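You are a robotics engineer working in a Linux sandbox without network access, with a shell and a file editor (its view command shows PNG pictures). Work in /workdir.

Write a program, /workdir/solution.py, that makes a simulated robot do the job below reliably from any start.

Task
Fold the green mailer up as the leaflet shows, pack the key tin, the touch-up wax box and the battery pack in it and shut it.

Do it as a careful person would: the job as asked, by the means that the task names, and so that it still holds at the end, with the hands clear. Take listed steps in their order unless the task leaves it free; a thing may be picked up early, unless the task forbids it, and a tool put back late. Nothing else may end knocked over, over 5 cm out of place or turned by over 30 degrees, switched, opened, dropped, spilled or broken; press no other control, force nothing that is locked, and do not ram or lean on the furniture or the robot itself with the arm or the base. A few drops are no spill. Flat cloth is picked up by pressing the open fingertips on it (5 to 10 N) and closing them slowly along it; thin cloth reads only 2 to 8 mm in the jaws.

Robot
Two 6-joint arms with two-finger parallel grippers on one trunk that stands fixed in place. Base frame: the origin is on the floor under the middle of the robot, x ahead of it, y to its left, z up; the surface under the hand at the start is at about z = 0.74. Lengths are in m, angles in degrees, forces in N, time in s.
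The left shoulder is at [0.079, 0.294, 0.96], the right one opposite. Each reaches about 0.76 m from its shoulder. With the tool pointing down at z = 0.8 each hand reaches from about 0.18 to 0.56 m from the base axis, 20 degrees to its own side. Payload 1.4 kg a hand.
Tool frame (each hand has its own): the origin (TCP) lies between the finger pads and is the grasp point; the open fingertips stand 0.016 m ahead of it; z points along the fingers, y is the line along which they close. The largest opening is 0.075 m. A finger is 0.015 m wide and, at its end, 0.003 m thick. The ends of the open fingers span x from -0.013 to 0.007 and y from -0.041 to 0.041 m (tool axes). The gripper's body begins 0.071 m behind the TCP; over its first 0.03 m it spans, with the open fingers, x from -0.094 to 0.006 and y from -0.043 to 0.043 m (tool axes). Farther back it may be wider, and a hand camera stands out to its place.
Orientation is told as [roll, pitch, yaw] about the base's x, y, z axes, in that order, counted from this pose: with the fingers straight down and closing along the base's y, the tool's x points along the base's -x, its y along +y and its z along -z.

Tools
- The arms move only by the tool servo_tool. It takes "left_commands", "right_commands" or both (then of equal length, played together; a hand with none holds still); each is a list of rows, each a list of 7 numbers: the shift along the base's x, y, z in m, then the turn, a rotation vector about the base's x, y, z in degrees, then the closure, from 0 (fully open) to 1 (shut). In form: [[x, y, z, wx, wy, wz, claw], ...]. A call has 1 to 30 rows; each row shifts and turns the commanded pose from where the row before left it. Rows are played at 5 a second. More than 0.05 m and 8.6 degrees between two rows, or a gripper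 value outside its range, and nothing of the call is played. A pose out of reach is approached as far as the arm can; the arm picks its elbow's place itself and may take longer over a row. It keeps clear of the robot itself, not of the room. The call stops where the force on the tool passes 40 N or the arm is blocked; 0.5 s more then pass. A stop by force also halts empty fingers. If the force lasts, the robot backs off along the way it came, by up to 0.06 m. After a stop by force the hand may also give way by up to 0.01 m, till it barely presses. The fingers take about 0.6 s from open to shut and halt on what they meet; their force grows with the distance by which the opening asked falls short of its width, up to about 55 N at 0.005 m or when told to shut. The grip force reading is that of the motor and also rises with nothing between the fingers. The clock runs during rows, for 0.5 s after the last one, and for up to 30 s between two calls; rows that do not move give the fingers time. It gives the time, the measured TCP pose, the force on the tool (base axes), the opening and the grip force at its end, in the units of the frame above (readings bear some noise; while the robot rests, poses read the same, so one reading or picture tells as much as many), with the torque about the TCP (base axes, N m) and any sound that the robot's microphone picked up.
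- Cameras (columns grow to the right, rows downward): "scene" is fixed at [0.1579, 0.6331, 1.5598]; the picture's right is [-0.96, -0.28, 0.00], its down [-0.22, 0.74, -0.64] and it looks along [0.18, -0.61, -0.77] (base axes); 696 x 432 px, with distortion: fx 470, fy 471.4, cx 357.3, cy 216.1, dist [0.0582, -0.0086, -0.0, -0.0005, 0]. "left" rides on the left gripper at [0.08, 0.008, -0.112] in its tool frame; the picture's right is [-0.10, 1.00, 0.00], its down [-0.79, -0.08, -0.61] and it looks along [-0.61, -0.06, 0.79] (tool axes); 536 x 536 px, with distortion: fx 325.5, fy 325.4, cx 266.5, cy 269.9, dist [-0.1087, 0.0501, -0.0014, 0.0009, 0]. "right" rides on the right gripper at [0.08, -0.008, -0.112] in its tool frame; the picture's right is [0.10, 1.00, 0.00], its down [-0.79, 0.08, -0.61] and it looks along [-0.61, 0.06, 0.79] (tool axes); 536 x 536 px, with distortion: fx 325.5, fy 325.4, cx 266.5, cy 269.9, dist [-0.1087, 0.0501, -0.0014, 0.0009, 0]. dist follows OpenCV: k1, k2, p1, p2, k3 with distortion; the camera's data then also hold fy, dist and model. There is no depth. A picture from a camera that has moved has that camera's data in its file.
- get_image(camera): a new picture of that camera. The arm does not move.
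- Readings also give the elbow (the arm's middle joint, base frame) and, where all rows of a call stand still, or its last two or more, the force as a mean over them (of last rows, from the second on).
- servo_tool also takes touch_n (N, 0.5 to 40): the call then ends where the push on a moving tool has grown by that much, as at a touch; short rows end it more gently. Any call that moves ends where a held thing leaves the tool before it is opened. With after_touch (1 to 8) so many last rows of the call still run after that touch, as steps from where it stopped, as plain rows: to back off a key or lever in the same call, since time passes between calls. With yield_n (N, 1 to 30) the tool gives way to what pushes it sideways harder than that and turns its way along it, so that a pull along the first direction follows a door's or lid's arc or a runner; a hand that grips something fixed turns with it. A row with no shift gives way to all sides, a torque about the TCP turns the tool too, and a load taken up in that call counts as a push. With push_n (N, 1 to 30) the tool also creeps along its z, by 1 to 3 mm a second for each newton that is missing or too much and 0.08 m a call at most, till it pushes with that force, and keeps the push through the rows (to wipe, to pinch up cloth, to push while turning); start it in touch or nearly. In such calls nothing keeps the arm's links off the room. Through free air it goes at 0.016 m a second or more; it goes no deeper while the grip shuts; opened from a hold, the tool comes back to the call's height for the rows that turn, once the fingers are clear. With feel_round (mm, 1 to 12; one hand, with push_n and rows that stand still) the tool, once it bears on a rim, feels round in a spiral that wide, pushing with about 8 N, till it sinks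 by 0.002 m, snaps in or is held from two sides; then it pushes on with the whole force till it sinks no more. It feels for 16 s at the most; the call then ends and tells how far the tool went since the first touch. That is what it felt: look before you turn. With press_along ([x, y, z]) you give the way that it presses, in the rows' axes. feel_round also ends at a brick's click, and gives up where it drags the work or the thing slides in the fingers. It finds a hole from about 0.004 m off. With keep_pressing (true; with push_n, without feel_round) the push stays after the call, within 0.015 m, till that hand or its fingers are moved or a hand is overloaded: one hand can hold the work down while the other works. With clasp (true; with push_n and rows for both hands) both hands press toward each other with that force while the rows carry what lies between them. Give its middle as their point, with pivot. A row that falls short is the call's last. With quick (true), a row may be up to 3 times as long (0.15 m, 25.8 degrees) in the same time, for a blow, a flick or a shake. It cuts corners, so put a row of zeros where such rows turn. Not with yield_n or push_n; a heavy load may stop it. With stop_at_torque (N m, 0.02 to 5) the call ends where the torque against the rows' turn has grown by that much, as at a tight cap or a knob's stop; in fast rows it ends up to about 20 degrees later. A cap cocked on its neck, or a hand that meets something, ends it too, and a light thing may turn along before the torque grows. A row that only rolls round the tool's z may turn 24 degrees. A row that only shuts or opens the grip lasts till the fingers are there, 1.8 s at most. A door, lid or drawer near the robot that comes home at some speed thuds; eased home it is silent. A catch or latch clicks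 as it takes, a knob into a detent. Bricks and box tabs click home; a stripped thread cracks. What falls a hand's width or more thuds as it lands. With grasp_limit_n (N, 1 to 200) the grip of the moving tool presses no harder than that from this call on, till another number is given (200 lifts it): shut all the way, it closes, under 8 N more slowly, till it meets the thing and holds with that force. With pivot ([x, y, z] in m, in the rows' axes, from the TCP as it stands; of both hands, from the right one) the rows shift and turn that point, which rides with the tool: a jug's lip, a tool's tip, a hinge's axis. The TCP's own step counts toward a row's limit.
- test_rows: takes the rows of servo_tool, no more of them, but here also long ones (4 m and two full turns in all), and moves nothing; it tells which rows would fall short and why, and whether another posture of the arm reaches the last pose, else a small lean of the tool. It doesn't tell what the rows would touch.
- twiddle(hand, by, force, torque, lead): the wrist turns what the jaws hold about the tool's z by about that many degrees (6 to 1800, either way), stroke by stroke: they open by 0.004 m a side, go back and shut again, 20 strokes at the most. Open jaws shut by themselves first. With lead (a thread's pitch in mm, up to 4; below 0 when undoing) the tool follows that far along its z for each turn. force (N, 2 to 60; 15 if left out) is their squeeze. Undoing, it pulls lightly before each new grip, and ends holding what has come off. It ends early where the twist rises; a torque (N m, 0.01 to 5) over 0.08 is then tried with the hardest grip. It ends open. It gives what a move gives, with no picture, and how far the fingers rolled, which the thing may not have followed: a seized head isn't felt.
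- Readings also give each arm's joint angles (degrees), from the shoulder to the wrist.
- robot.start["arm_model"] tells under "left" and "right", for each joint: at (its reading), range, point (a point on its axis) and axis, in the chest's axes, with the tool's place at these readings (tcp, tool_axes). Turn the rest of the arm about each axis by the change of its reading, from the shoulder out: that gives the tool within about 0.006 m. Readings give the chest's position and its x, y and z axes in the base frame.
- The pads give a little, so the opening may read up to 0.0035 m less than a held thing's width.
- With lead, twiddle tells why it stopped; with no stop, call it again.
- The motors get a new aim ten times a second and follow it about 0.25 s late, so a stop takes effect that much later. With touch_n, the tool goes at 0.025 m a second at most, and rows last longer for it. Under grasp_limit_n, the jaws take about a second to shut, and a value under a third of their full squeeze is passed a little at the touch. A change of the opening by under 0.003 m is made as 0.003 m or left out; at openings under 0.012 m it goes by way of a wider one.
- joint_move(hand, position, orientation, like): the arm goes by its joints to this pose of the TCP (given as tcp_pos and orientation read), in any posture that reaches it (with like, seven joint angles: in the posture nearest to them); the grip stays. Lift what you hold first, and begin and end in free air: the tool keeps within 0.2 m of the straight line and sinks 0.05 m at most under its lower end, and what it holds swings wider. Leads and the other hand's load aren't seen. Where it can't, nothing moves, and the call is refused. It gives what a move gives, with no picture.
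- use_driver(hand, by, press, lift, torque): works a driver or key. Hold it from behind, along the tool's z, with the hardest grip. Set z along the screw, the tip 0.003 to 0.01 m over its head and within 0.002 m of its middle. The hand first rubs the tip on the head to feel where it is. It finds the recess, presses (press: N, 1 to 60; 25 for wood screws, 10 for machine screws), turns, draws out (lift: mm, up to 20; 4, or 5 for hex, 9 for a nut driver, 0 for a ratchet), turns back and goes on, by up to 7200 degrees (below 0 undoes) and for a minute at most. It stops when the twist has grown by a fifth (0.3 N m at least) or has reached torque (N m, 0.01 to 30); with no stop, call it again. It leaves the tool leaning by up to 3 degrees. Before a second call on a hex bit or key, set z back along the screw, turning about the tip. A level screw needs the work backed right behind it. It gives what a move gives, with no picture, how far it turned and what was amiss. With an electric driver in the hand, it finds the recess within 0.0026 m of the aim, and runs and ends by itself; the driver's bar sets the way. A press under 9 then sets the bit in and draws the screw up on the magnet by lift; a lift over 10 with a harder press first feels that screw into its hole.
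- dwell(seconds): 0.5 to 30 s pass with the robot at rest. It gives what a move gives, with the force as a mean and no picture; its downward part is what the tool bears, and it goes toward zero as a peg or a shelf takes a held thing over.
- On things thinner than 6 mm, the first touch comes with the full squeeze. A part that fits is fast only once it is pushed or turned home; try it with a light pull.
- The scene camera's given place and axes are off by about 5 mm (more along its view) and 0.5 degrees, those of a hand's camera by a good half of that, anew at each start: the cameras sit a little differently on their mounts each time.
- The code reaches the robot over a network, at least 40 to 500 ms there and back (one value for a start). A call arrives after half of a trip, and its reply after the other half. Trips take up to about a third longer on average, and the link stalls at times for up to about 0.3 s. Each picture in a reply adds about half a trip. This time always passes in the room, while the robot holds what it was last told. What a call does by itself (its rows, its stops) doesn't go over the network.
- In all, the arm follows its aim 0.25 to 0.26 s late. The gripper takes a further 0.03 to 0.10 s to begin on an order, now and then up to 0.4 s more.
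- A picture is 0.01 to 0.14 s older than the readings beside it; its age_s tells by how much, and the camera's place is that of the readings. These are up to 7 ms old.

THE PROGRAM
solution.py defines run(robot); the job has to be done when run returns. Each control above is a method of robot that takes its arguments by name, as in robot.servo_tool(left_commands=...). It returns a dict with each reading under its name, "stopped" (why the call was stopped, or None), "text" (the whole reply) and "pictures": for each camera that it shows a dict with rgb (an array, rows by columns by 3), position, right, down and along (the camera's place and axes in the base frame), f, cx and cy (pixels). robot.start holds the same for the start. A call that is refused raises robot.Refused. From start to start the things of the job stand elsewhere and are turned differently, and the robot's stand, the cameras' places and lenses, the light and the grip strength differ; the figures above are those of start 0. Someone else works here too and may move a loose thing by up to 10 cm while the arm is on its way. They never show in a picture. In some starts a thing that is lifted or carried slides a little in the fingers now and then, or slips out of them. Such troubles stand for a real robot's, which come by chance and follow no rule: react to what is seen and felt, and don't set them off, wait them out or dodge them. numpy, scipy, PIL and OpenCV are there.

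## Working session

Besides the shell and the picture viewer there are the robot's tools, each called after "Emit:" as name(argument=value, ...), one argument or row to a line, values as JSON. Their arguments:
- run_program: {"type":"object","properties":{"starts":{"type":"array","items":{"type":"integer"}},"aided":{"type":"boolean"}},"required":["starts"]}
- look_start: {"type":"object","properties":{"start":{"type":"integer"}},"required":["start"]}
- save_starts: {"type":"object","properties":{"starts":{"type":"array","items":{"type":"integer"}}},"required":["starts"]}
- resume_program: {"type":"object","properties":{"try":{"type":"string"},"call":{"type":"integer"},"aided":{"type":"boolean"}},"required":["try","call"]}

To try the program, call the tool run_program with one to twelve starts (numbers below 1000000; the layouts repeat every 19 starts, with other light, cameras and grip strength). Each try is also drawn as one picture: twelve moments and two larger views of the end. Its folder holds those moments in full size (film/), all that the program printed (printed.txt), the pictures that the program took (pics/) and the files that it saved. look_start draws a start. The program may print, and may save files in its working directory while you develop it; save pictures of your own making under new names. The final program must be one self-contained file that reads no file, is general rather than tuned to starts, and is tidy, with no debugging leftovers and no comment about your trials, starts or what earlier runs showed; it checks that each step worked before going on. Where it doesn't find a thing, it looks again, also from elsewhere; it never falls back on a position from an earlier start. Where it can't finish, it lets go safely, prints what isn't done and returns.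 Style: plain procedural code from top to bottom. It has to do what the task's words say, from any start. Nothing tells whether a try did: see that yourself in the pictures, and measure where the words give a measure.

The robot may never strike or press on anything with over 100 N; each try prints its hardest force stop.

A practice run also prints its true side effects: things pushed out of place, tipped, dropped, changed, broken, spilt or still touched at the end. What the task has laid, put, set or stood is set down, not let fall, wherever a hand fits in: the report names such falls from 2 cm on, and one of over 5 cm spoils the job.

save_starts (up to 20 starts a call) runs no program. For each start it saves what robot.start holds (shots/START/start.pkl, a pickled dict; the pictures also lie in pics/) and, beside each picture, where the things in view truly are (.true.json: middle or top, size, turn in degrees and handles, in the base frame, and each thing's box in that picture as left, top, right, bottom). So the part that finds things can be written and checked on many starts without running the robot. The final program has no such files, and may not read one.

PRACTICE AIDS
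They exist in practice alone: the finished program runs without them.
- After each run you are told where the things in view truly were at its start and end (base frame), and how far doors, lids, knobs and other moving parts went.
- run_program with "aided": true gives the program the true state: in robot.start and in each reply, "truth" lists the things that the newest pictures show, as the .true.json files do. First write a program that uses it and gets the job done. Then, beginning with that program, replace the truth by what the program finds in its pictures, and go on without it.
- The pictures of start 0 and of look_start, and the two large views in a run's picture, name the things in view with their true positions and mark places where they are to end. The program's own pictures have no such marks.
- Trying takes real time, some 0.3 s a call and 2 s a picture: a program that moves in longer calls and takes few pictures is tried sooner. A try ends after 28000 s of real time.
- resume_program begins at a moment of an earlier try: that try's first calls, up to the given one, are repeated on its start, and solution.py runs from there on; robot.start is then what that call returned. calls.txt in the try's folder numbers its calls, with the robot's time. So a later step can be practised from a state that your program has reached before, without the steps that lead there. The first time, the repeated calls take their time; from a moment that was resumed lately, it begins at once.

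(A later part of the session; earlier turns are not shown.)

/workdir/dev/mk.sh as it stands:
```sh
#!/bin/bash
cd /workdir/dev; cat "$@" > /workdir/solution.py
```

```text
truly, at the start (base frame, m): green mailer middle [0.359, -0.065, 0.741], turned -111.0 degrees; key tin middle [0.607, 0.198, 0.748], turned -10.0 degrees; green mailer inside top [0.362, -0.066, 0.743], turned -111.0 degrees; touch-up wax box middle [0.598, -0.312, 0.748], turned -135.0 degrees; battery pack middle [0.377, -0.333, 0.749], turned -64.0 degrees; green mailer right inner wall middle [0.287, -0.251, 0.741], turned to 0.0 degrees (shut 90.0, open 0.0); green mailer right wall top middle [0.299, -0.219, 0.741], turned to 0.0 degrees (shut 90.0, open 0.0); green mailer right outer wall middle [0.312, -0.186, 0.741], turned to -0.0 degrees (shut 90.0, open 0.0); green mailer right back ear middle [0.398, -0.21, 0.741], turned to 0.0 degrees (shut 90.0, open 0.0); green mailer right front ear middle [0.232, -0.146, 0.741], turned to -0.0 degrees (shut 90.0, open 0.0); green mailer left front ear middle [0.319, 0.08, 0.741], turned to -0.0 degrees (shut 90.0, open 0.0); green mailer front wall middle [0.275, -0.032, 0.741], turned to 0.0 degrees (shut 90.0, open 0.0); green mailer right lid wing middle [0.487, -0.233, 0.741], turned to 0.0 degrees (shut 90.0, open 0.0); green mailer left outer wall middle [0.406, 0.056, 0.741], turned to -0.0 degrees (shut 90.0, open 0.0); green mailer back wall middle [0.443, -0.098, 0.741], turned to -0.0 degrees (shut 90.0, open 0.0); green mailer left wall top middle [0.418, 0.089, 0.741], turned to 0.0 degrees (shut 90.0, open 0.0)
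truly, at the end (base frame, m): green mailer left wall top middle [0.383, 0.118, 0.805], turned to 88.3 degrees (shut 90.0, open 0.0); green mailer right wall top middle [0.375, -0.072, 0.805], turned to 80.5 degrees (shut 90.0, open 0.0); green mailer left front ear middle [0.35, 0.12, 0.772], turned to 89.5 degrees (shut 90.0, open 0.0); green mailer left lid wing middle [0.383, 0.105, 0.779], turned to 103.1 degrees (shut 90.0, open 0.0); green mailer left outer wall middle [0.383, 0.122, 0.773], turned to 89.6 degrees (shut 90.0, open 0.0); green mailer right lid wing middle [0.376, -0.06, 0.779], turned to 99.6 degrees (shut 90.0, open 0.0); green mailer left inner wall middle [0.383, 0.115, 0.774], turned to 91.0 degrees (shut 90.0, open 0.0); green mailer right inner wall middle [0.375, -0.068, 0.775], turned to 98.8 degrees (shut 90.0, open 0.0); green mailer right outer wall middle [0.375, -0.075, 0.773], turned to 89.6 degrees (shut 90.0, open 0.0); green mailer lid middle [0.38, 0.023, 0.802], turned to 91.5 degrees (shut 90.0, open 0.0); green mailer front wall middle [0.32, 0.026, 0.773], turned to 89.3 degrees (shut 90.0, open 0.0); green mailer tuck flap middle [0.323, 0.026, 0.772], turned to 88.1 degrees (shut 90.0, open 0.0); green mailer back wall middle [0.437, 0.021, 0.773], turned to 90.8 degrees (shut 90.0, open 0.0); hammer arrester middle [0.32, 0.464, 0.779], turned -90.0 degrees
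truly, parts that move: green mailer right inner wall turns from 90 (shut) to 0 (open) degrees: 0 at the start, 0 to 136.8 on the way, 98.8 at the end; green mailer right wall top turns from 90 (shut) to 0 (open) degrees: 0 at the start, 0 to 83.2 on the way, 80.5 at the end; green mailer right outer wall turns from 90 (shut) to 0 (open) degrees: -0 at the start, -0.2 to 90.6 on the way, 89.6 at the end; green mailer right back ear turns from 90 (shut) to 0 (open) degrees: 0 at the start, -18.7 to 141.2 on the way, 89.5 at the end; green mailer right front ear turns from 90 (shut) to 0 (open) degrees: -0 at the start, -74.2 to 152.1 on the way, 89.5 at the end; green mailer left front ear turns from 90 (shut) to 0 (open) degrees: -0 at the start, -78.9 to 165.4 on the way, 89.5 at the end; green mailer front wall turns from 90 (shut) to 0 (open) degrees: 0 at the start, 0 to 161.6 on the way, 89.3 at the end; green mailer right lid wing turns from 90 (shut) to 0 (open) degrees: 0 at the start, 0 to 172 on the way, 99.6 at the end

start 146: the program ran to its end; ended at 410 s after 237 calls; force stops 0; side effects: none; picture: runs/073_start146/film.png
truly, at the start (base frame, m): green mailer middle [0.474, 0.061, 0.741], turned -125.0 degrees; key tin middle [0.701, 0.202, 0.748], turned -72.0 degrees; green mailer inside top [0.477, 0.058, 0.743], turned -125.0 degrees; touch-up wax box middle [0.633, -0.235, 0.748], turned 163.0 degrees; battery pack middle [0.516, -0.231, 0.749], turned 73.0 degrees; green mailer front wall middle [0.4, 0.113, 0.741], turned to 0.0 degrees (shut 90.0, open 0.0); green mailer left front ear middle [0.471, 0.211, 0.741], turned to -0.0 degrees (shut 90.0, open 0.0); green mailer right front ear middle [0.331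, 0.013, 0.741], turned to -0.0 degrees (shut 90.0, open 0.0); green mailer left outer wall middle [0.549, 0.167, 0.741], turned to -0.0 degrees (shut 90.0, open 0.0); green mailer left wall top middle [0.569, 0.195, 0.741], turned to 0.0 degrees (shut 90.0, open 0.0); green mailer right outer wall middle [0.399, -0.046, 0.741], turned to -0.0 degrees (shut 90.0, open 0.0); green mailer left inner wall middle [0.589, 0.223, 0.741], turned to 0.0 degrees (shut 90.0, open 0.0); green mailer right wall top middle [0.379, -0.074, 0.741], turned to 0.0 degrees (shut 90.0, open 0.0); green mailer back wall middle [0.548, 0.008, 0.741], turned to -0.0 degrees (shut 90.0, open 0.0); green mailer left back ear middle [0.617, 0.108, 0.741], turned to 0.0 degrees (shut 90.0, open 0.0); green mailer right inner wall middle [0.359, -0.102, 0.741], turned to 0.0 degrees (shut 90.0, open 0.0)
truly, at the end (base frame, m): green mailer middle [0.363, 0.009, 0.741], turned -94.0 degrees; key tin middle [0.701, 0.202, 0.748], turned -72.0 degrees; green mailer inside top [0.367, 0.009, 0.743], turned -94.0 degrees; touch-up wax box middle [0.633, -0.235, 0.748], turned 163.0 degrees; battery pack middle [0.516, -0.231, 0.749], turned 73.0 degrees; green mailer left inner wall middle [0.375, 0.203, 0.758], turned to 30.5 degrees (shut 90.0, open 0.0); green mailer right inner wall middle [0.351, -0.186, 0.756], turned to 25.2 degrees (shut 90.0, open 0.0); green mailer left front ear middle [0.282, 0.136, 0.742], turned to 0.1 degrees (shut 90.0, open 0.0); green mailer right outer wall middle [0.355, -0.121, 0.742], turned to 0.1 degrees (shut 90.0, open 0.0); green mailer right front ear middle [0.267, -0.106, 0.742], turned to 0.8 degrees (shut 90.0, open 0.0); green mailer left outer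 wall middle [0.371, 0.139, 0.742], turned to 0.0 degrees (shut 90.0, open 0.0); green mailer right wall top middle [0.353, -0.155, 0.742], turned to 1.1 degrees (shut 90.0, open 0.0); green mailer left wall top middle [0.374, 0.174, 0.742], turned to 1.4 degrees (shut 90.0, open 0.0); green mailer front wall middle [0.273, 0.015, 0.742], turned to 0.0 degrees (shut 90.0, open 0.0); green mailer right back ear middle [0.445, -0.117, 0.742], turned to 0.2 degrees (shut 90.0, open 0.0); green mailer left back ear middle [0.46, 0.125, 0.742], turned to 0.0 degrees (shut 90.0, open 0.0)
truly, parts that move: green mailer front wall turns from 90 (shut) to 0 (open) degrees: 0 at the start, -0.2 to 1.4 on the way, 0 at the end; green mailer left front ear turns from 90 (shut) to 0 (open) degrees: -0 at the start, -0.1 to 0.2 on the way, 0.1 at the end; green mailer right front ear turns from 90 (shut) to 0 (open) degrees: -0 at the start, -0 to 1.1 on the way, 0.8 at the end; green mailer left outer wall turns from 90 (shut) to 0 (open) degrees: -0 at the start, -0.7 to 7.1 on the way, 0 at the end; green mailer left wall top turns from 90 (shut) to 0 (open) degrees: 0 at the start, -0.6 to 11.8 on the way, 1.4 at the end; green mailer right outer wall turns from 90 (shut) to 0 (open) degrees: -0 at the start, -0.5 to 0.5 on the way, 0.1 at the end; green mailer left inner wall turns from 90 (shut) to 0 (open) degrees: 0 at the start, 0 to 62.4 on the way, 30.5 at the end; green mailer right wall top turns from 90 (shut) to 0 (open) degrees: 0 at the start, -0.2 to 7.9 on the way, 1.1 at the end

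start 147: the program ran to its end; ended at 842 s after 554 calls; force stops 0; side effects: none; picture: runs/073_start147/film.png
truly, at the start (base frame, m): green mailer middle [0.418, 0.091, 0.741], turned -86.0 degrees; key tin middle [0.619, 0.364, 0.748], turned -122.0 degrees; green mailer inside top [0.422, 0.092, 0.743], turned -86.0 degrees; touch-up wax box middle [0.583, -0.168, 0.748], turned 126.0 degrees; battery pack middle [0.332, -0.145, 0.749], turned -42.0 degrees; green mailer right front ear middle [0.338, -0.036, 0.741], turned to -0.0 degrees (shut 90.0, open 0.0); green mailer right inner wall middle [0.433, -0.107, 0.741], turned to 0.0 degrees (shut 90.0, open 0.0); green mailer right wall top middle [0.43, -0.073, 0.741], turned to 0.0 degrees (shut 90.0, open 0.0); green mailer left front ear middle [0.32, 0.206, 0.741], turned to -0.0 degrees (shut 90.0, open 0.0); green mailer right outer wall middle [0.428, -0.038, 0.741], turned to -0.0 degrees (shut 90.0, open 0.0); green mailer front wall middle [0.328, 0.085, 0.741], turned to 0.0 degrees (shut 90.0, open 0.0); green mailer left outer wall middle [0.409, 0.221, 0.741], turned to -0.0 degrees (shut 90.0, open 0.0); green mailer left wall top middle [0.406, 0.256, 0.741], turned to 0.0 degrees (shut 90.0, open 0.0); green mailer left inner wall middle [0.404, 0.29, 0.741], turned to 0.0 degrees (shut 90.0, open 0.0); green mailer right back ear middle [0.516, -0.023, 0.741], turned to 0.0 degrees (shut 90.0, open 0.0); green mailer left back ear middle [0.498, 0.219, 0.741], turned to 0.0 degrees (shut 90.0, open 0.0)
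truly, at the end (base frame, m): green mailer middle [0.396, 0.045, 0.741], turned -92.0 degrees; green mailer right wall top middle [0.392, -0.05, 0.805], turned to 77.2 degrees (shut 90.0, open 0.0); green mailer left wall top middle [0.399, 0.14, 0.805], turned to 85.8 degrees (shut 90.0, open 0.0); green mailer left front ear middle [0.366, 0.142, 0.772], turned to 89.5 degrees (shut 90.0, open 0.0); green mailer left lid wing middle [0.4, 0.127, 0.779], turned to 103.0 degrees (shut 90.0, open 0.0); green mailer right lid wing middle [0.394, -0.038, 0.779], turned to 99.1 degrees (shut 90.0, open 0.0); green mailer left outer wall middle [0.4, 0.144, 0.773], turned to 89.6 degrees (shut 90.0, open 0.0); green mailer right inner wall middle [0.393, -0.046, 0.775], turned to 102.0 degrees (shut 90.0, open 0.0); green mailer left inner wall middle [0.399, 0.137, 0.774], turned to 93.5 degrees (shut 90.0, open 0.0); green mailer right outer wall middle [0.392, -0.053, 0.773], turned to 89.7 degrees (shut 90.0, open 0.0); green mailer lid middle [0.397, 0.045, 0.802], turned to 91.5 degrees (shut 90.0, open 0.0); green mailer front wall middle [0.337, 0.047, 0.773], turned to 89.3 degrees (shut 90.0, open 0.0); green mailer tuck flap middle [0.34, 0.047, 0.772], turned to 88.1 degrees (shut 90.0, open 0.0); green mailer back wall middle [0.454, 0.043, 0.773], turned to 90.8 degrees (shut 90.0, open 0.0)
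truly, parts that move: green mailer right front ear turns from 90 (shut) to 0 (open) degrees: -0 at the start, -64.7 to 150.6 on the way, 89.5 at the end; green mailer right inner wall turns from 90 (shut) to 0 (open) degrees: 0 at the start, 0 to 134.9 on the way, 102 at the end; green mailer right wall top turns from 90 (shut) to 0 (open) degrees: 0 at the start, 0 to 80.5 on the way, 77.2 at the end; green mailer left front ear turns from 90 (shut) to 0 (open) degrees: -0 at the start, -64.7 to 165.5 on the way, 89.5 at the end; green mailer right outer wall turns from 90 (shut) to 0 (open) degrees: -0 at the start, -0.2 to 90.5 on the way, 89.7 at the end; green mailer front wall turns from 90 (shut) to 0 (open) degrees: 0 at the start, 0 to 157.2 on the way, 89.3 at the end; green mailer left outer wall turns from 90 (shut) to 0 (open) degrees: -0 at the start, -0.2 to 90.6 on the way, 89.6 at the end; green mailer left wall top turns from 90 (shut) to 0 (open) degrees: 0 at the start, -1 to 88 on the way, 85.8 at the end

start 149: the program ran to its end; ended at 854 s after 536 calls; force stops 0; side effects: none; picture: runs/073_start149/film.png
truly, at the start (base frame, m): green mailer middle [0.297, -0.061, 0.741], turned -105.0 degrees; key tin middle [0.462, 0.174, 0.748], turned 67.0 degrees; green mailer inside top [0.301, -0.062, 0.743], turned -105.0 degrees; touch-up wax box middle [0.586, -0.296, 0.748], turned 82.0 degrees; battery pack middle [0.458, -0.311, 0.749], turned -120.0 degrees; green mailer left front ear middle [0.244, 0.08, 0.741], turned to -0.0 degrees (shut 90.0, open 0.0); green mailer left outer wall middle [0.332, 0.065, 0.741], turned to -0.0 degrees (shut 90.0, open 0.0); green mailer left wall top middle [0.341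, 0.098, 0.741], turned to 0.0 degrees (shut 90.0, open 0.0); green mailer right back ear middle [0.351, -0.201, 0.741], turned to 0.0 degrees (shut 90.0, open 0.0); green mailer right inner wall middle [0.244, -0.253, 0.741], turned to 0.0 degrees (shut 90.0, open 0.0); green mailer right wall top middle [0.253, -0.22, 0.741], turned to 0.0 degrees (shut 90.0, open 0.0); green mailer front wall middle [0.21, -0.037, 0.741], turned to 0.0 degrees (shut 90.0, open 0.0); green mailer left inner wall middle [0.35, 0.131, 0.741], turned to 0.0 degrees (shut 90.0, open 0.0); green mailer right outer wall middle [0.263, -0.186, 0.741], turned to -0.0 degrees (shut 90.0, open 0.0); green mailer right lid wing middle [0.441, -0.215, 0.741], turned to 0.0 degrees (shut 90.0, open 0.0); green mailer left back ear middle [0.415, 0.032, 0.741], turned to 0.0 degrees (shut 90.0, open 0.0)
truly, at the end (base frame, m): green mailer middle [0.391, -0.015, 0.741], turned -89.0 degrees; touch-up wax box middle [0.542, -0.263, 0.748], turned -1.0 degrees; green mailer left wall top middle [0.389, 0.081, 0.805], turned to 79.9 degrees (shut 90.0, open 0.0); green mailer right wall top middle [0.393, -0.11, 0.805], turned to 80.2 degrees (shut 90.0, open 0.0); green mailer left lid wing middle [0.391, 0.067, 0.779], turned to 103.1 degrees (shut 90.0, open 0.0); green mailer left front ear middle [0.356, 0.08, 0.772], turned to 89.5 degrees (shut 90.0, open 0.0); green mailer left inner wall middle [0.39, 0.077, 0.775], turned to 99.4 degrees (shut 90.0, open 0.0); green mailer left outer wall middle [0.389, 0.084, 0.773], turned to 89.6 degrees (shut 90.0, open 0.0); green mailer right lid wing middle [0.394, -0.098, 0.779], turned to 99.2 degrees (shut 90.0, open 0.0); green mailer right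 front ear middle [0.36, -0.11, 0.772], turned to 89.5 degrees (shut 90.0, open 0.0); green mailer right inner wall middle [0.393, -0.106, 0.775], turned to 99.0 degrees (shut 90.0, open 0.0); green mailer right outer wall middle [0.393, -0.113, 0.773], turned to 89.6 degrees (shut 90.0, open 0.0); green mailer lid middle [0.392, -0.015, 0.802], turned to 91.5 degrees (shut 90.0, open 0.0); green mailer front wall middle [0.332, -0.016, 0.773], turned to 89.3 degrees (shut 90.0, open 0.0); green mailer tuck flap middle [0.335, -0.016, 0.772], turned to 88.1 degrees (shut 90.0, open 0.0); green mailer back wall middle [0.45, -0.014, 0.773], turned to 90.8 degrees (shut 90.0, open 0.0)
truly, parts that move: green mailer left front ear turns from 90 (shut) to 0 (open) degrees: -0 at the start, -59 to 168.9 on the way, 89.5 at the end; green mailer left outer wall turns from 90 (shut) to 0 (open) degrees: -0 at the start, -0.3 to 90.5 on the way, 89.6 at the end; green mailer left wall top turns from 90 (shut) to 0 (open) degrees: 0 at the start, -0.8 to 82 on the way, 79.9 at the end; green mailer right back ear turns from 90 (shut) to 0 (open) degrees: 0 at the start, -20.5 to 139.9 on the way, 89.5 at the end; green mailer right inner wall turns from 90 (shut) to 0 (open) degrees: 0 at the start, 0 to 134.9 on the way, 99 at the end; green mailer right wall top turns from 90 (shut) to 0 (open) degrees: 0 at the start, 0 to 83.1 on the way, 80.2 at the end; green mailer front wall turns from 90 (shut) to 0 (open) degrees: 0 at the start, 0 to 155.4 on the way, 89.3 at the end; green mailer left inner wall turns from 90 (shut) to 0 (open) degrees: 0 at the start, 0 to 136.6 on the way, 99.4 at the end
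```

```bash
cd /workdir; ls runs | tail -30; wc -l src/*.py; cat src/mk.sh; cat dev/l2.sh
```

```text
066_start16
067_start16
068_start115
068_start116
068_start118
068_start120
068_start121
068_start122
068_start124
068_start125
068_start126
068_start129
068_start131
068_start132
069_start126
070_start126
071_start126
072_start126
073_start116
073_start118
073_start121
073_start124
073_start132
073_start133
073_start136
073_start138
073_start142
073_start146
073_start147
073_start149
   126 src/a_kin.py
   165 src/b_model.py
   257 src/c_vision.py
   214 src/d_motion.py
   137 src/dry.py
    36 src/dry_hooks.py
     6 src/e9.py
   231 src/e_find.py
   485 src/f_fold.py
   186 src/g_pack.py
    17 src/geo.py
   188 src/h_close.py
    21 src/t1.py
     4 src/t9.py
    87 src/x_dev.py
   168 src/z_run.py
  2328 total
#!/bin/bash
# mk.sh experiment.py : development build;  mk.sh : final build
cd /workdir/src
if [ -n "$1" ]; then cat [a-w]_*.py x_dev.py "$@" > /workdir/solution.py
else cat [a-w]_*.py z_run.py | grep -v -E '^\s*(say|peek|note|stage)\(' > /workdir/solution.py; python3 -m py_compile /workdir/solution.py; grep -n -E '\b(say|peek|note|stage|DEV|save|load)\b' /workdir/solution.py; fi
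#!/bin/bash
/workdir/dev/lg.sh "$@" | sed -E 's/ [LR](top|inn)=[0-9]+\/(7[5-9]|[89][0-9]|10[0-9])//g'
```

```bash
cd /workdir/src; cat a_kin.py b_model.py c_vision.py
```

```text
"""Folds the green mailer, packs the three things in it and shuts it.

Lengths are in mm and angles in degrees; metres appear only in the robot's calls.
The mailer's frame has its origin under the middle of its base, x toward the lid, y to the left.
"""
import re
from types import SimpleNamespace

import cv2
import numpy as np
from scipy import ndimage
from scipy.spatial import ConvexHull
from scipy.spatial.transform import Rotation

S = SimpleNamespace()

HANDS = ("left", "right")
SIDE = {"left": 1, "right": -1}
OTHER = {"left": "right", "right": "left"}
TABLE = 740.0
DOWN = np.diag([-1.0, 1.0, -1.0])
UP = np.array([0.0, 0.0, 1.0])
TIP = np.array([0.0, 0.0, 16.0])
OPENING = 75.0
RAD = np.pi / 180


class Trouble(Exception):
    pass


# ---------------------------------------------------------------- rotations and arms

def vec(*v):
    return np.array(v, float)


def unit(v):
    return np.asarray(v, float) / np.linalg.norm(v)


def turn(w):
    """Matrix of the rotation vector w."""
    return cv2.Rodrigues(np.asarray(w, float) * RAD)[0]


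def turn_of(R):
    return Rotation.from_matrix(R).as_rotvec(degrees=True)


def rx(a):
    return turn([a, 0, 0])


def ry(a):
    return turn([0, a, 0])


def rz(a):
    return turn([0, 0, a])


JOINT_RANGE = np.array([[-148, 173], [-88, 118], [2, 175], [-88, 88], [2, 178], [-118, 118]], float)


def arm_chain(h, q):
    """TCP, tool axes, and a point and the direction of each joint's axis at the angles q."""
    s = SIDE[h]
    points = np.array([[60, 300, 919.1], [80, 300, 960], [80, 300, 1224], [20, 300, 1469],
                       [-19.5, 300, 1543], [20, 264.7, 1543]]) * [1, s, 1]
    axes = np.array([[0, 0, -s], [0, 1, 0], [0, 1, 0], [0, 1, 0], [-s, 0, 0], [0, 1, 0]], float)
    R, t = np.eye(3), np.zeros(3)
    for j in range(6):
        points[j], axes[j] = t + R @ points[j], R @ axes[j]
        step = turn(axes[j] * q[j])
        R, t = step @ R, points[j] + step @ (t - points[j])
    return t + R @ [64, 133.7 * s, 1543], R @ [[1, 0, 0], [0, 0, -s], [0, s, 0]], points, axes


def arm_pose(h, q):
    return arm_chain(h, q)[:2]


def arm_angles(h, p, R):
    """Joint angles for a tool pose, and how far they are inside the arm's range."""
    mirror = np.diag([1.0, SIDE[h], 1.0])
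    R = mirror @ R @ mirror
    wrist = mirror @ p - R @ [44, 0, 166.3] - [60, 300, 960]
    q1 = -np.arctan2(wrist[1], wrist[0]) / RAD
    R = rz(q1) @ R
    q5 = np.arccos(np.clip(-R[1, 2], -1, 1)) / RAD
    pitch = np.arctan2(R[0, 2], R[2, 2]) / RAD % 360
    roll = (ry(pitch) @ rx(-q5)).T @ R @ rx(-90)
    x = np.hypot(*wrist[:2]) - 20 - 74 * np.sin(pitch * RAD)
    z = wrist[2] - 74 * np.cos(pitch * RAD)
    upper, fore = 264.0, np.hypot(60, 245)
    bend = np.arccos(np.clip((x * x + z * z - upper ** 2 - fore ** 2) / (2 * upper * fore), -1, 1))
    q2 = (np.arctan2(x, z) - np.arctan2(fore * np.sin(bend), upper + fore * np.cos(bend))) / RAD
    q3 = (bend + np.arctan2(60, 245)) / RAD
    q = vec(q1, q2, q3, pitch - q2 - q3, q5, np.arctan2(roll[0, 2], roll[0, 0]) / RAD)
    spare = min((q - JOINT_RANGE[:, 0]).min(), (JOINT_RANGE[:, 1] - q).min(), upper + fore - np.hypot(x, z) - 4)
    return q, spare


def block(x, y, z):
    return np.array([[a, b, c] for a in x for b in y for c in z], float)


def tube(a, b, radius):
    along = unit(b - a)
    u = unit(np.cross(along, [0.3, 0.5, 0.8]))
    ring = [np.cos(t) * u + np.sin(t) * np.cross(along, u) for t in np.arange(10) * np.pi / 5]
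    return np.vstack([a + (b - a) * k + radius * np.array(ring) for k in np.linspace(0, 1, 6)])


def arm_parts(h, q, gap):
    """Convex point sets that cover the fingers, the gripper and the arm."""
    p, R, points, axes = arm_chain(h, q)
    parts = [np.vstack([block((back, 6), (s * gap / 2, s * (gap / 2 + thick)), (z,))
                        for z, back, thick in ((16, -6, 2), (-40, -50, 21), (-66, -94, 28))]) for s in (1, -1)]
    parts += [block((-94, 6), (-45, 45), (-101, -66)), tube(vec(-44, 0, -100), vec(-44, 0, -200), 33),
              block((-14, 40, 102), (-20, 20), (-136, -108))]
    wrist = p - R @ [44, 0, 166.3]
    return [part @ R.T + p for part in parts] + [
        tube(wrist - 35 * SIDE[h] * axes[4], wrist + 90 * SIDE[h] * axes[4], 34), tube(wrist, points[3], 42),
        tube(points[3], points[2], 50), tube(points[2], points[1], 50)]


# ---------------------------------------------------------------- the mailer

CARD = 2.8
HALF_CARD = CARD / 2


def cut_out():
    """Each panel as its parent, a point and the direction of its hinge, and its outline in the flat blank.
    The base counts as hinged to the table at the blank's front edge, about which the blank is tilted once."""
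    def mirrored(points):
        return [(x, -y) for x, y in points[::-1]]

    def whole(points):
        return points + mirrored(points)

    panels = {
        "base": (None, (-121.8, 0), (0, -1), whole([(-59, 98.3), (59, 98.3)])),
        "front": ("base", (-59, 0), (0, 1), whole([(-121.8, 10), (-121.8, 95.1), (-59, 95.1)])),
        "back": ("base", (59, 0), (0, -1), whole([(59, 95.1), (119.5, 95.1), (122.1, 88)])),
        "lid": ("back", (122.1, 0), (0, -1), whole([(122.1, 87.2), (236.3, 87.2)])),
        "flap": ("lid", (236.3, 0), (0, -1),
                 whole([(236.3, 82.5), (273, 82.5), (283, 79.5), (290.2, 71.7), (293, 62)]))}
    ear = [(63, 95.1), (63, 147), (66, 150), (104, 150), (117.7, 124), (119.7, 95.1)]
    wing = [(123.5, 87.2), (129, 105), (141, 120), (157, 132.3), (173, 141.1), (210, 141.1), (228.6, 87.2)]
    for h, s in SIDE.items():
        for name, parent, outline in (
                ("front ear", "front", [(-x, y) for x, y in ear[::-1]]),
                ("back ear", "back", ear),
                ("outer", "base", [(-59.5, 98.3), (-59.5, 161.4), (59.5, 161.4), (59.5, 98.3)]),
                ("top", h + " outer", [(-56, 161.4), (-55.6, 168.2), (55.6, 168.2), (56, 161.4)]),
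                ("inner", h + " top", [(-55.6, 168.2), (-52.5, 229.6), (52.5, 229.6), (55.6, 168.2)]),
                ("wing", "lid", wing)):
            panels[h + " " + name] = (parent, (0, s * outline[0][1]), (s, 0), outline if s > 0 else mirrored(outline))
    return panels


PANELS = cut_out()
NAMES = list(PANELS)
OUTLINES = [np.array(PANELS[name][3], float) for name in NAMES]


def lineage(name):
    return [] if name is None else [name] + lineage(PANELS[name][0])


CARRIES = np.array([[a in lineage(b) for b in NAMES] for a in NAMES])


def inside(points, outline, margin=0.0):
    """Which points lie within a convex outline, by at least the margin."""
    sides = np.roll(outline, -1, 0) - outline
    sides = sides / np.linalg.norm(sides, axis=1)[:, None]
    d = points[..., None, :] - outline
    return (d[..., 0] * sides[:, 1] - d[..., 1] * sides[:, 0] >= margin).all(-1)


def outline_marks():
    """Points along all outlines: place, outward direction, panel, and the hinge they lie on (0 on a cut edge)."""
    marks = []
    for i, outline in enumerate(OUTLINES):
        for a, b in zip(outline, np.roll(outline, -1, 0)):
            length = np.linalg.norm(b - a)
            count = int((length - 3) / 4)
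            for k in range(count):
                t = (b - a) / length
                p, out = a + t * (1.5 + (length - 3) * (k + 0.5) / count), vec(-t[1], t[0])
                beyond = [j for j, other in enumerate(OUTLINES) if j != i and inside(p + out, other)]
                notch = p[0] < -120 and abs(p[1]) < 10
                tab = abs(p[1]) > 229 and 18 < abs(p[0]) < 42
                if not (notch or tab):
                    marks.append((*p, *out, i, max(i, beyond[0]) if beyond else 0))
    marks = np.array(marks)
    return marks[:, :2], marks[:, 2:4], marks[:, 4].astype(int), marks[:, 5].astype(int)


MARK_AT, MARK_OUT, MARK_PANEL, MARK_HINGE = outline_marks()

# The estimate holds the mailer's place, its hinge angles and the errors of the arms and the cameras.
PLACE = np.arange(3)
HINGES = 3 + np.arange(len(NAMES))
ANGLE = dict(zip(NAMES, HINGES))
OFFSET = {"left": 20 + np.arange(6), "right": 26 + np.arange(6)}
SAG = {"left": 32 + np.arange(6), "right": 38 + np.arange(6)}
MOUNT = {"left": 44 + np.arange(6), "right": 50 + np.arange(6), "scene": 56 + np.arange(6)}
SAG_SPREAD = vec(0.25, 0.3, 0.35, 0.5, 0.4, 0.5)


def begin_estimate():
    spread = np.full(62, 0.15)
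    spread[PLACE], spread[ANGLE["base"]] = (20, 20, 5), 0
    for h in HANDS:
        spread[OFFSET[h]] = 1, 0.8, 1, 2.5, 1.4, 2
        spread[SAG[h]] = SAG_SPREAD
        spread[MOUNT[h]] = 0.25, 0.25, 0.25, 2, 2, 2
    spread[MOUNT["scene"]] = 0.4, 0.4, 0.4, 4, 4, 6
    S.x, S.cov = np.zeros(len(spread)), np.diag(spread ** 2)
    S.seen_at = {h: np.zeros(6) for h in HANDS}


def angle(name):
    return S.x[ANGLE[name]]


def expect(name, value, spread):
    i = ANGLE[name]
    S.x[i] = value
    S.cov[i, :] = S.cov[:, i] = 0
    S.cov[i, i] = spread ** 2


def may_have_moved(shift, yaw):
    S.cov[PLACE, PLACE] += vec(shift, shift, yaw) ** 2


def may_have_bent(spread, *names):
    i = [ANGLE[name] for name in names]
    S.cov[i, i] += spread ** 2


def near(goal, shift, yaw):
    return np.linalg.norm(S.x[:2] - goal[:2]) < shift and abs(S.x[2] - goal[2]) < yaw


def unsure_hinges(spread):
    return np.flatnonzero(S.cov[HINGES, HINGES] > spread ** 2)


def mailer_frame(x=None):
    x = S.x if x is None else x
    return vec(x[0], x[1], TABLE), rz(x[2])


def in_mailer_frame(points):
    origin, axes = mailer_frame()
    return (points - origin) @ axes


def panel_frames(x):
    """Origin and axes of each panel's mid-plane in the base frame, for points given as in the flat blank."""
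    origin, R = mailer_frame(x)
    frames, table = {}, (origin + [0, 0, HALF_CARD], R)
    for name, (parent, point, axis, _) in PANELS.items():
        t, R = frames.get(parent, table)
        fold, point = turn(vec(*axis, 0) * x[ANGLE[name]]), vec(*point, 0)
        frames[name] = t + R @ (point - fold @ point), R @ fold
    return frames


def on_panel(name, point, angles=None):
    """Where a point of a panel is in the mailer's frame, with some of the hinges set to other angles."""
    x = S.x.copy()
    x[PLACE] = 0
    for hinge, value in (angles or {}).items():
        x[ANGLE[hinge]] = value
    t, R = panel_frames(x)[name]
    return t + R @ np.asarray(point, float) - [0, 0, TABLE]


def card_points(x, spacing, panels=CARRIES[0]):
    """Points spread evenly over these panels, in the base frame."""
    grid = block(np.arange(-118, 293, spacing), np.arange(-226 // spacing + 1, 226 // spacing + 1) * spacing, (0,))
    return np.vstack([t + grid[inside(grid[:, :2], outline)] @ R.T
                      for (t, R), outline, use in zip(panel_frames(x).values(), OUTLINES, panels) if use])


# ---------------------------------------------------------------- seeing the mailer

def read_pose(reply, h):
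    R = Rotation.from_euler("xyz", reply[h + "_orientation"], degrees=True).as_matrix() @ DOWN
    return np.array(reply[h + "_tcp_pos"]) * 1000, R


def make_shot(reply, name):
    """A picture with its camera's data, its green parts and the arms' readings."""
    data = reply["pictures"][name]
    rgb = cv2.GaussianBlur(data["rgb"].astype(np.float32), (0, 0), 0.8)
    excess = rgb[..., 1] - rgb[..., 0]
    green = np.clip((excess / (rgb[..., 1] + rgb[..., 0] + 8) - 0.02) / 0.09, 0, 1) * (rgb[..., 1] > 0.97 * rgb[..., 2])
    shot = SimpleNamespace(
        name=name, rgb=rgb, excess=excess, green=green.astype(np.float32), lens=data,
        place=np.array(data["position"]) * 1000, axes=np.array([data["right"], data["down"], data["along"]]).T,
        q={h: arm_angles(h, *read_pose(S.reply, h))[0] for h in HANDS},
        gap={h: S.reply[h + "_finger_gap"] * 1000 for h in HANDS})
    if name in HANDS:
        keep = sag_kept(name, shot.q[name])
        i = SAG[name]
        S.x[i] *= keep
        S.cov[i, :] *= keep
        S.cov[:, i] *= keep
        S.cov[i, i] += (1 - keep ** 2) * SAG_SPREAD ** 2 + 0.08 ** 2
        S.seen_at[name] = shot.q[name]
    shot.clear = clear_view(shot)
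    return shot


def take(name):
    return make_shot(S.robot.get_image(camera=name), name)


def sag_kept(h, q):
    return np.exp(-np.linalg.norm((q - S.seen_at[h]) * [1, 1, 1, 1, 1, 0.5]) / 70)


def joint_error(h, q, x=None):
    x = S.x if x is None else x
    return x[OFFSET[h]] + x[SAG[h]] * sag_kept(h, q)


def twists(points, axes):
    return np.hstack([np.cross(points, axes), axes]) * RAD


def camera_of(shot, x):
    """The camera's true place and axes, and how each unknown moves it (as a twist)."""
    place, axes, moves = shot.place, shot.axes, np.zeros((len(x), 6))
    if shot.name in HANDS:
        h, q = shot.name, shot.q[shot.name]
        p0, R0 = arm_pose(h, q)
        p1, R1, points, joint_axes = arm_chain(h, q + joint_error(h, q, x))
        place, axes = p1 + R1 @ R0.T @ (place - p0), R1 @ R0.T @ axes
        moves[OFFSET[h]] = twists(points, joint_axes)
        moves[SAG[h]] = moves[OFFSET[h]] * sag_kept(h, q)
    i = MOUNT[shot.name]
    place = place + axes @ x[i[3:]]
    moves[i[:3]], moves[i[3:], :3] = twists(place, axes.T), axes.T
    return place, axes @ turn(x[i[:3]]), moves


def project(shot, camera, points):
    local = (points - camera[0]) @ camera[1]
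    u, v = (local[..., k] / np.maximum(local[..., 2], 1) for k in (0, 1))
    k1, k2, p1, p2, k3 = shot.lens["dist"]
    r2 = np.minimum(u * u + v * v, 2.0)
    scale = 1 + r2 * (k1 + r2 * (k2 + r2 * k3))
    return np.stack([shot.lens["f"] * (u * scale + 2 * p1 * u * v + p2 * (r2 + 2 * u * u)) + shot.lens["cx"],
                     shot.lens["fy"] * (v * scale + 2 * p2 * u * v + p1 * (r2 + 2 * v * v)) + shot.lens["cy"]], -1)


def sample(image, pixels):
    pixels = np.clip(pixels, -9, 9999).astype(np.float32)
    flat = pixels.reshape(len(pixels), -1, 2)
    return cv2.remap(image, flat[..., 0], flat[..., 1], cv2.INTER_LINEAR).reshape(pixels.shape[:-1] + image.shape[2:])


def clear_view(shot):
    """1 where neither arm covers the picture."""
    camera = camera_of(shot, S.x)
    mask = np.ones(shot.green.shape, np.uint8)
    for h in HANDS:
        parts = arm_parts(h, shot.q[h] + joint_error(h, shot.q[h]), shot.gap[h])
        for part in parts[:4] if h == shot.name else parts:
            part = part[(part - camera[0]) @ camera[1][:, 2] > 25]
            if len(part) > 2:
                cv2.fillConvexPoly(mask, cv2.convexHull(np.clip(project(shot, camera, part), -3e3, 3e3).astype(np.int32)), 0)
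    return cv2.erode(mask, np.ones((11, 11), np.uint8), borderValue=0).astype(np.float32)


def visible_edges(shot, x, panels):
    """The outline marks of these panels at which the camera should see the green end: pixel, outward direction,
    panel, and how each unknown shifts them along that direction."""
    camera = camera_of(shot, x)
    frames = list(panel_frames(x).values())
    origins, axes = np.array([f[0] for f in frames]), np.array([f[1] for f in frames])
    folded = np.r_[True, x[HINGES[1:]] > 40]
    use = np.flatnonzero(panels[MARK_PANEL] & folded[MARK_HINGE])
    panel, R, cut = MARK_PANEL[use], axes[MARK_PANEL[use]], MARK_HINGE[use] == 0
    points = origins[panel] + np.einsum("nij,nj->ni", R[:, :, :2], MARK_AT[use])
    out = np.einsum("nij,nj->ni", R[:, :, :2], MARK_OUT[use])
    rays = camera[0] - points
    distance = np.linalg.norm(rays, axis=1)
    facing = (rays * R[:, :, 2]).sum(1) / distance
    points = points + HALF_CARD * np.sign(facing)[:, None] * R[:, :, 2]
    pixels = project(shot, camera, points)
    good = (np.abs(facing) > 0.15) & (-rays @ camera[1][:, 2] > 40) & (cut | (facing < 0))
    if good.any():
        good &= sample(shot.clear, pixels) > 0.9
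    tan_edge = cut & ((rays * out).sum(1) * CARD * shot.lens["f"] / distance ** 2 > 1.3)
    beyond = points + out * (2.5 / np.maximum(np.abs(facing), 0.4))[:, None]
    for i, outline in enumerate(OUTLINES):
        b = (camera[0] - origins[i]) @ axes[i]
        for behind, a in enumerate(((points - origins[i]) @ axes[i], (beyond - origins[i]) @ axes[i])):
            share = a[:, 2] / (a[:, 2] - b[2] + 1e-9)
            hit = (share < 1) & (panel != i) & inside((a + (b - a) * share[:, None])[:, :2], outline, -1.5)
            good &= ~(hit & ~tan_edge) if behind else ~(hit & (share > 0))
    points, pixels, out, panel, normal = points[good], pixels[good], out[good], panel[good], R[good, :, 2]
    slopes = np.stack([project(shot, camera, points + 0.1 * e) - pixels for e in np.eye(3)], -1) * 10
    across = np.einsum("nij,nj->ni", slopes, np.cross(normal, out))[:, ::-1] * [1, -1]
    across *= (np.sign(np.einsum("ni,nij,nj->n", across, slopes, out)) / (np.linalg.norm(across, axis=1) + 1e-9))[:, None]
    g = np.einsum("ni,nij->nj", across, slopes)
    lines = np.hstack([g, np.cross(points, g)])
    J = -lines @ camera[2].T
    J[:, :2] = g[:, :2]
    J[:, 2] = lines @ twists(mailer_frame(x)[0], UP)
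    for i, (_, point, axis, _) in enumerate(PANELS.values()):
        hinge = twists(origins[i] + axes[i] @ vec(*point, 0), axes[i] @ vec(*axis, 0))
        J[:, HINGES[i]] = lines @ hinge * CARRIES[i, panel]
    return pixels, across, panel, J


def edge_profile(shot, pixels, across, reach):
    """How much the picture looks like green ending, at each whole pixel from -reach to reach across the edges."""
    path = pixels[:, None] + across[:, None] * np.arange(-reach - 3, reach + 4)[:, None]
    green, excess, clear = sample(shot.green, path), sample(shot.excess, path), sample(shot.clear, path)
    drop = np.minimum(green[:, :-6], green[:, 1:-5]) - np.minimum(green[:, 4:-2], green[:, 5:-1])
    return np.maximum(drop, 0) * clear[:, 3:-3], excess[:, 2:-4] - excess[:, 4:-2]


def read_edges(shots, x, panels, reach):
    """The profiles of the edges in all the pictures, with their panels and how each unknown shifts them."""
    parts = []
    for shot in shots:
        pixels, across, panel, J = visible_edges(shot, x, panels)
        if len(J):
            parts.append((*edge_profile(shot, pixels, across, reach), panel, J))
    empty = np.zeros((0, 2 * reach + 1))
    return [np.concatenate(part) for part in zip((empty, empty, np.zeros(0, int), np.zeros((0, len(x)))), *parts)]


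def search_edges(shots, panels, reach=70):
    """The best start for a fit among all estimates that the present uncertainty allows."""
    profile, _, _, J = read_edges(shots, S.x, panels, reach)
    if len(J) < 8:
        return S.x
    values, vectors = np.linalg.eigh(S.cov)
    root = vectors * np.sqrt(np.maximum(values, 0))
    _, sizes, ways = np.linalg.svd(J @ root, full_matrices=False)
    root = root @ ways[:max(1, (sizes > 0.15 * np.sqrt(len(J))).sum())].T
    shifts = J @ root
    width = np.median(np.linalg.norm(shifts, axis=1))
    tries, rng = np.zeros((1, root.shape[1])), np.random.default_rng(0)
    for spread in (1.2, 0.6, 0.35, 0.2, 0.12, 0.07, 0.04):
        blur = max(1.0, 0.35 * spread * width)
        score = np.minimum(ndimage.gaussian_filter1d(profile, blur, axis=1) * max(1, 0.6 * blur), 1)
        score[:, [0, -1]] = 0
        tries = np.vstack([tries, tries[rng.integers(len(tries), size=1500)] + rng.normal(0, spread, (1500, root.shape[1]))])
        at = np.clip(np.rint(tries @ shifts.T).astype(int) + reach, 0, 2 * reach)
        total = score[np.arange(len(J)), at].sum(1) - 0.8 * (tries ** 2).sum(1)
        tries = tries[np.argsort(-total)[:25]]
    return S.x + root @ tries[0]


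def fit_edges(shots, panels, x):
    """Fits the estimate to the edges of these panels, beginning at x. Gives it with its covariance, how many marks
    of each panel were found and were to be seen, and its merit."""
    prior, fit = np.linalg.inv(S.cov + 1e-9 * np.eye(len(x))), None
    for reach in (9, 6, 4, 3):
        profile, slope, panel, J = read_edges(shots, x, panels, reach)
        if len(J) < 8:
            return SimpleNamespace(x=S.x.copy(), cov=S.cov, found=np.zeros(len(NAMES)), shown=np.zeros(len(NAMES)), merit=0)
        rows, steps = np.arange(len(J)), np.arange(-reach, reach + 1)
        k = np.clip((slope * (profile > 0.45) * np.exp(-0.7 * (steps / reach) ** 2)).argmax(1), 1, 2 * reach - 1)
        before, peak, after = slope[rows, k - 1], slope[rows, k], slope[rows, k + 1]
        found = (profile[rows, k] > 0.45) & (peak >= np.maximum(before, after)) & (peak > 2)
        miss = steps[k] + (after - before) / (2 * np.maximum(2 * peak - before - after, 1e-3)) * found
        step = np.zeros(len(x))
        for _ in range(4):
            weight = found / (1 + ((miss - J @ step) / (0.35 * reach)) ** 2) / 1.6 ** 2
            information = prior + J.T @ (J * weight[:, None])
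            step = np.linalg.solve(information, J.T @ (weight * miss) - prior @ (x - S.x))
        x = x + step
        x[HINGES] = np.minimum(x[HINGES], 122)
    found &= np.abs(miss - J @ step) < 2
    return SimpleNamespace(x=x, cov=np.linalg.inv(information), found=np.bincount(panel, found, len(NAMES)),
                           shown=np.bincount(panel, None, len(NAMES)),
                           merit=(found - 0.25).sum() - 0.6 * (x - S.x) @ prior @ (x - S.x))


def scan_hinge(shots, x, name, panels):
    """Sets a hinge in x to the angle at which the pictures show most of the edges that it carries."""
    i, carried = ANGLE[name], panels & CARRIES[NAMES.index(name)]
    spread, scores = np.sqrt(S.cov[i, i]), []
    values = np.arange(max(S.x[i] - 3 * spread, -35), min(S.x[i] + 3 * spread, 125), 2.0)
    for x[i] in values:
        scores.append((read_edges(shots, x, carried, 2)[0].max(1) - 0.35).sum() - 1.2 * ((x[i] - S.x[i]) / spread) ** 2)
    x[i] = values[np.argmax(scores)] if scores else S.x[i]


def fit_all(shots):
    """Fits of the whole mailer: one made at once, and one hinge by hinge from the parts that are known best."""
    whole = np.ones(len(NAMES), bool)
    unsure, starts = unsure_hinges(3), [search_edges(shots, whole)]
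    if len(unsure):
        sure = ~CARRIES[unsure].any(0)
        starts.append(fit_edges(shots, sure, search_edges(shots, sure)).x)
        for k, i in enumerate(unsure):
            scan_hinge(shots, starts[1], NAMES[i], ~CARRIES[unsure[k + 1:]].any(0))
    return [fit_edges(shots, whole, x) for x in starts]


def track(shots, enough):
    """Brings the estimate up to date with pictures, also where the mailer has moved more than it should have.
    Tells whether a great enough share of the edges was found; the estimate stays as it was otherwise."""
    cov, fits = S.cov, []
    for shift, yaw, doubt in ((0, 0, 0), (10, 3, 5), (35, 8, 14)):
        S.cov = cov.copy()
        may_have_moved(shift, yaw)
        fits += [(fit.merit * (1 - doubt / 60) - doubt, fit) for fit in fit_all(shots)]
        best = max(fits, key=lambda entry: entry[0])[1]
        if best.found.sum() > (0.6 if shift else 0.72) * (best.shown.sum() + 9):
            break
    S.found, S.shown = best.found, best.shown
    seen = (S.found.sum() + 10) / (S.shown.sum() + 20) > enough
    S.x, S.cov = (best.x, best.cov) if seen else (S.x, cov)
    return seen


def look(name):
    return track([take(name)], 0.33)


def confirm(h):
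    """Looks with a hand that is about to touch the mailer."""
    before = S.x[PLACE].copy()
    if not look(h) or np.linalg.norm(S.x[:2] - before[:2]) > 35:
        raise Trouble("the mailer is not where it was")


def correct(J, miss, spread):
    gain = S.cov @ J.T @ np.linalg.inv(J @ S.cov @ J.T + np.eye(len(miss)) * spread ** 2)
    S.x, S.cov = S.x + gain @ miss, S.cov - gain @ J @ S.cov
```

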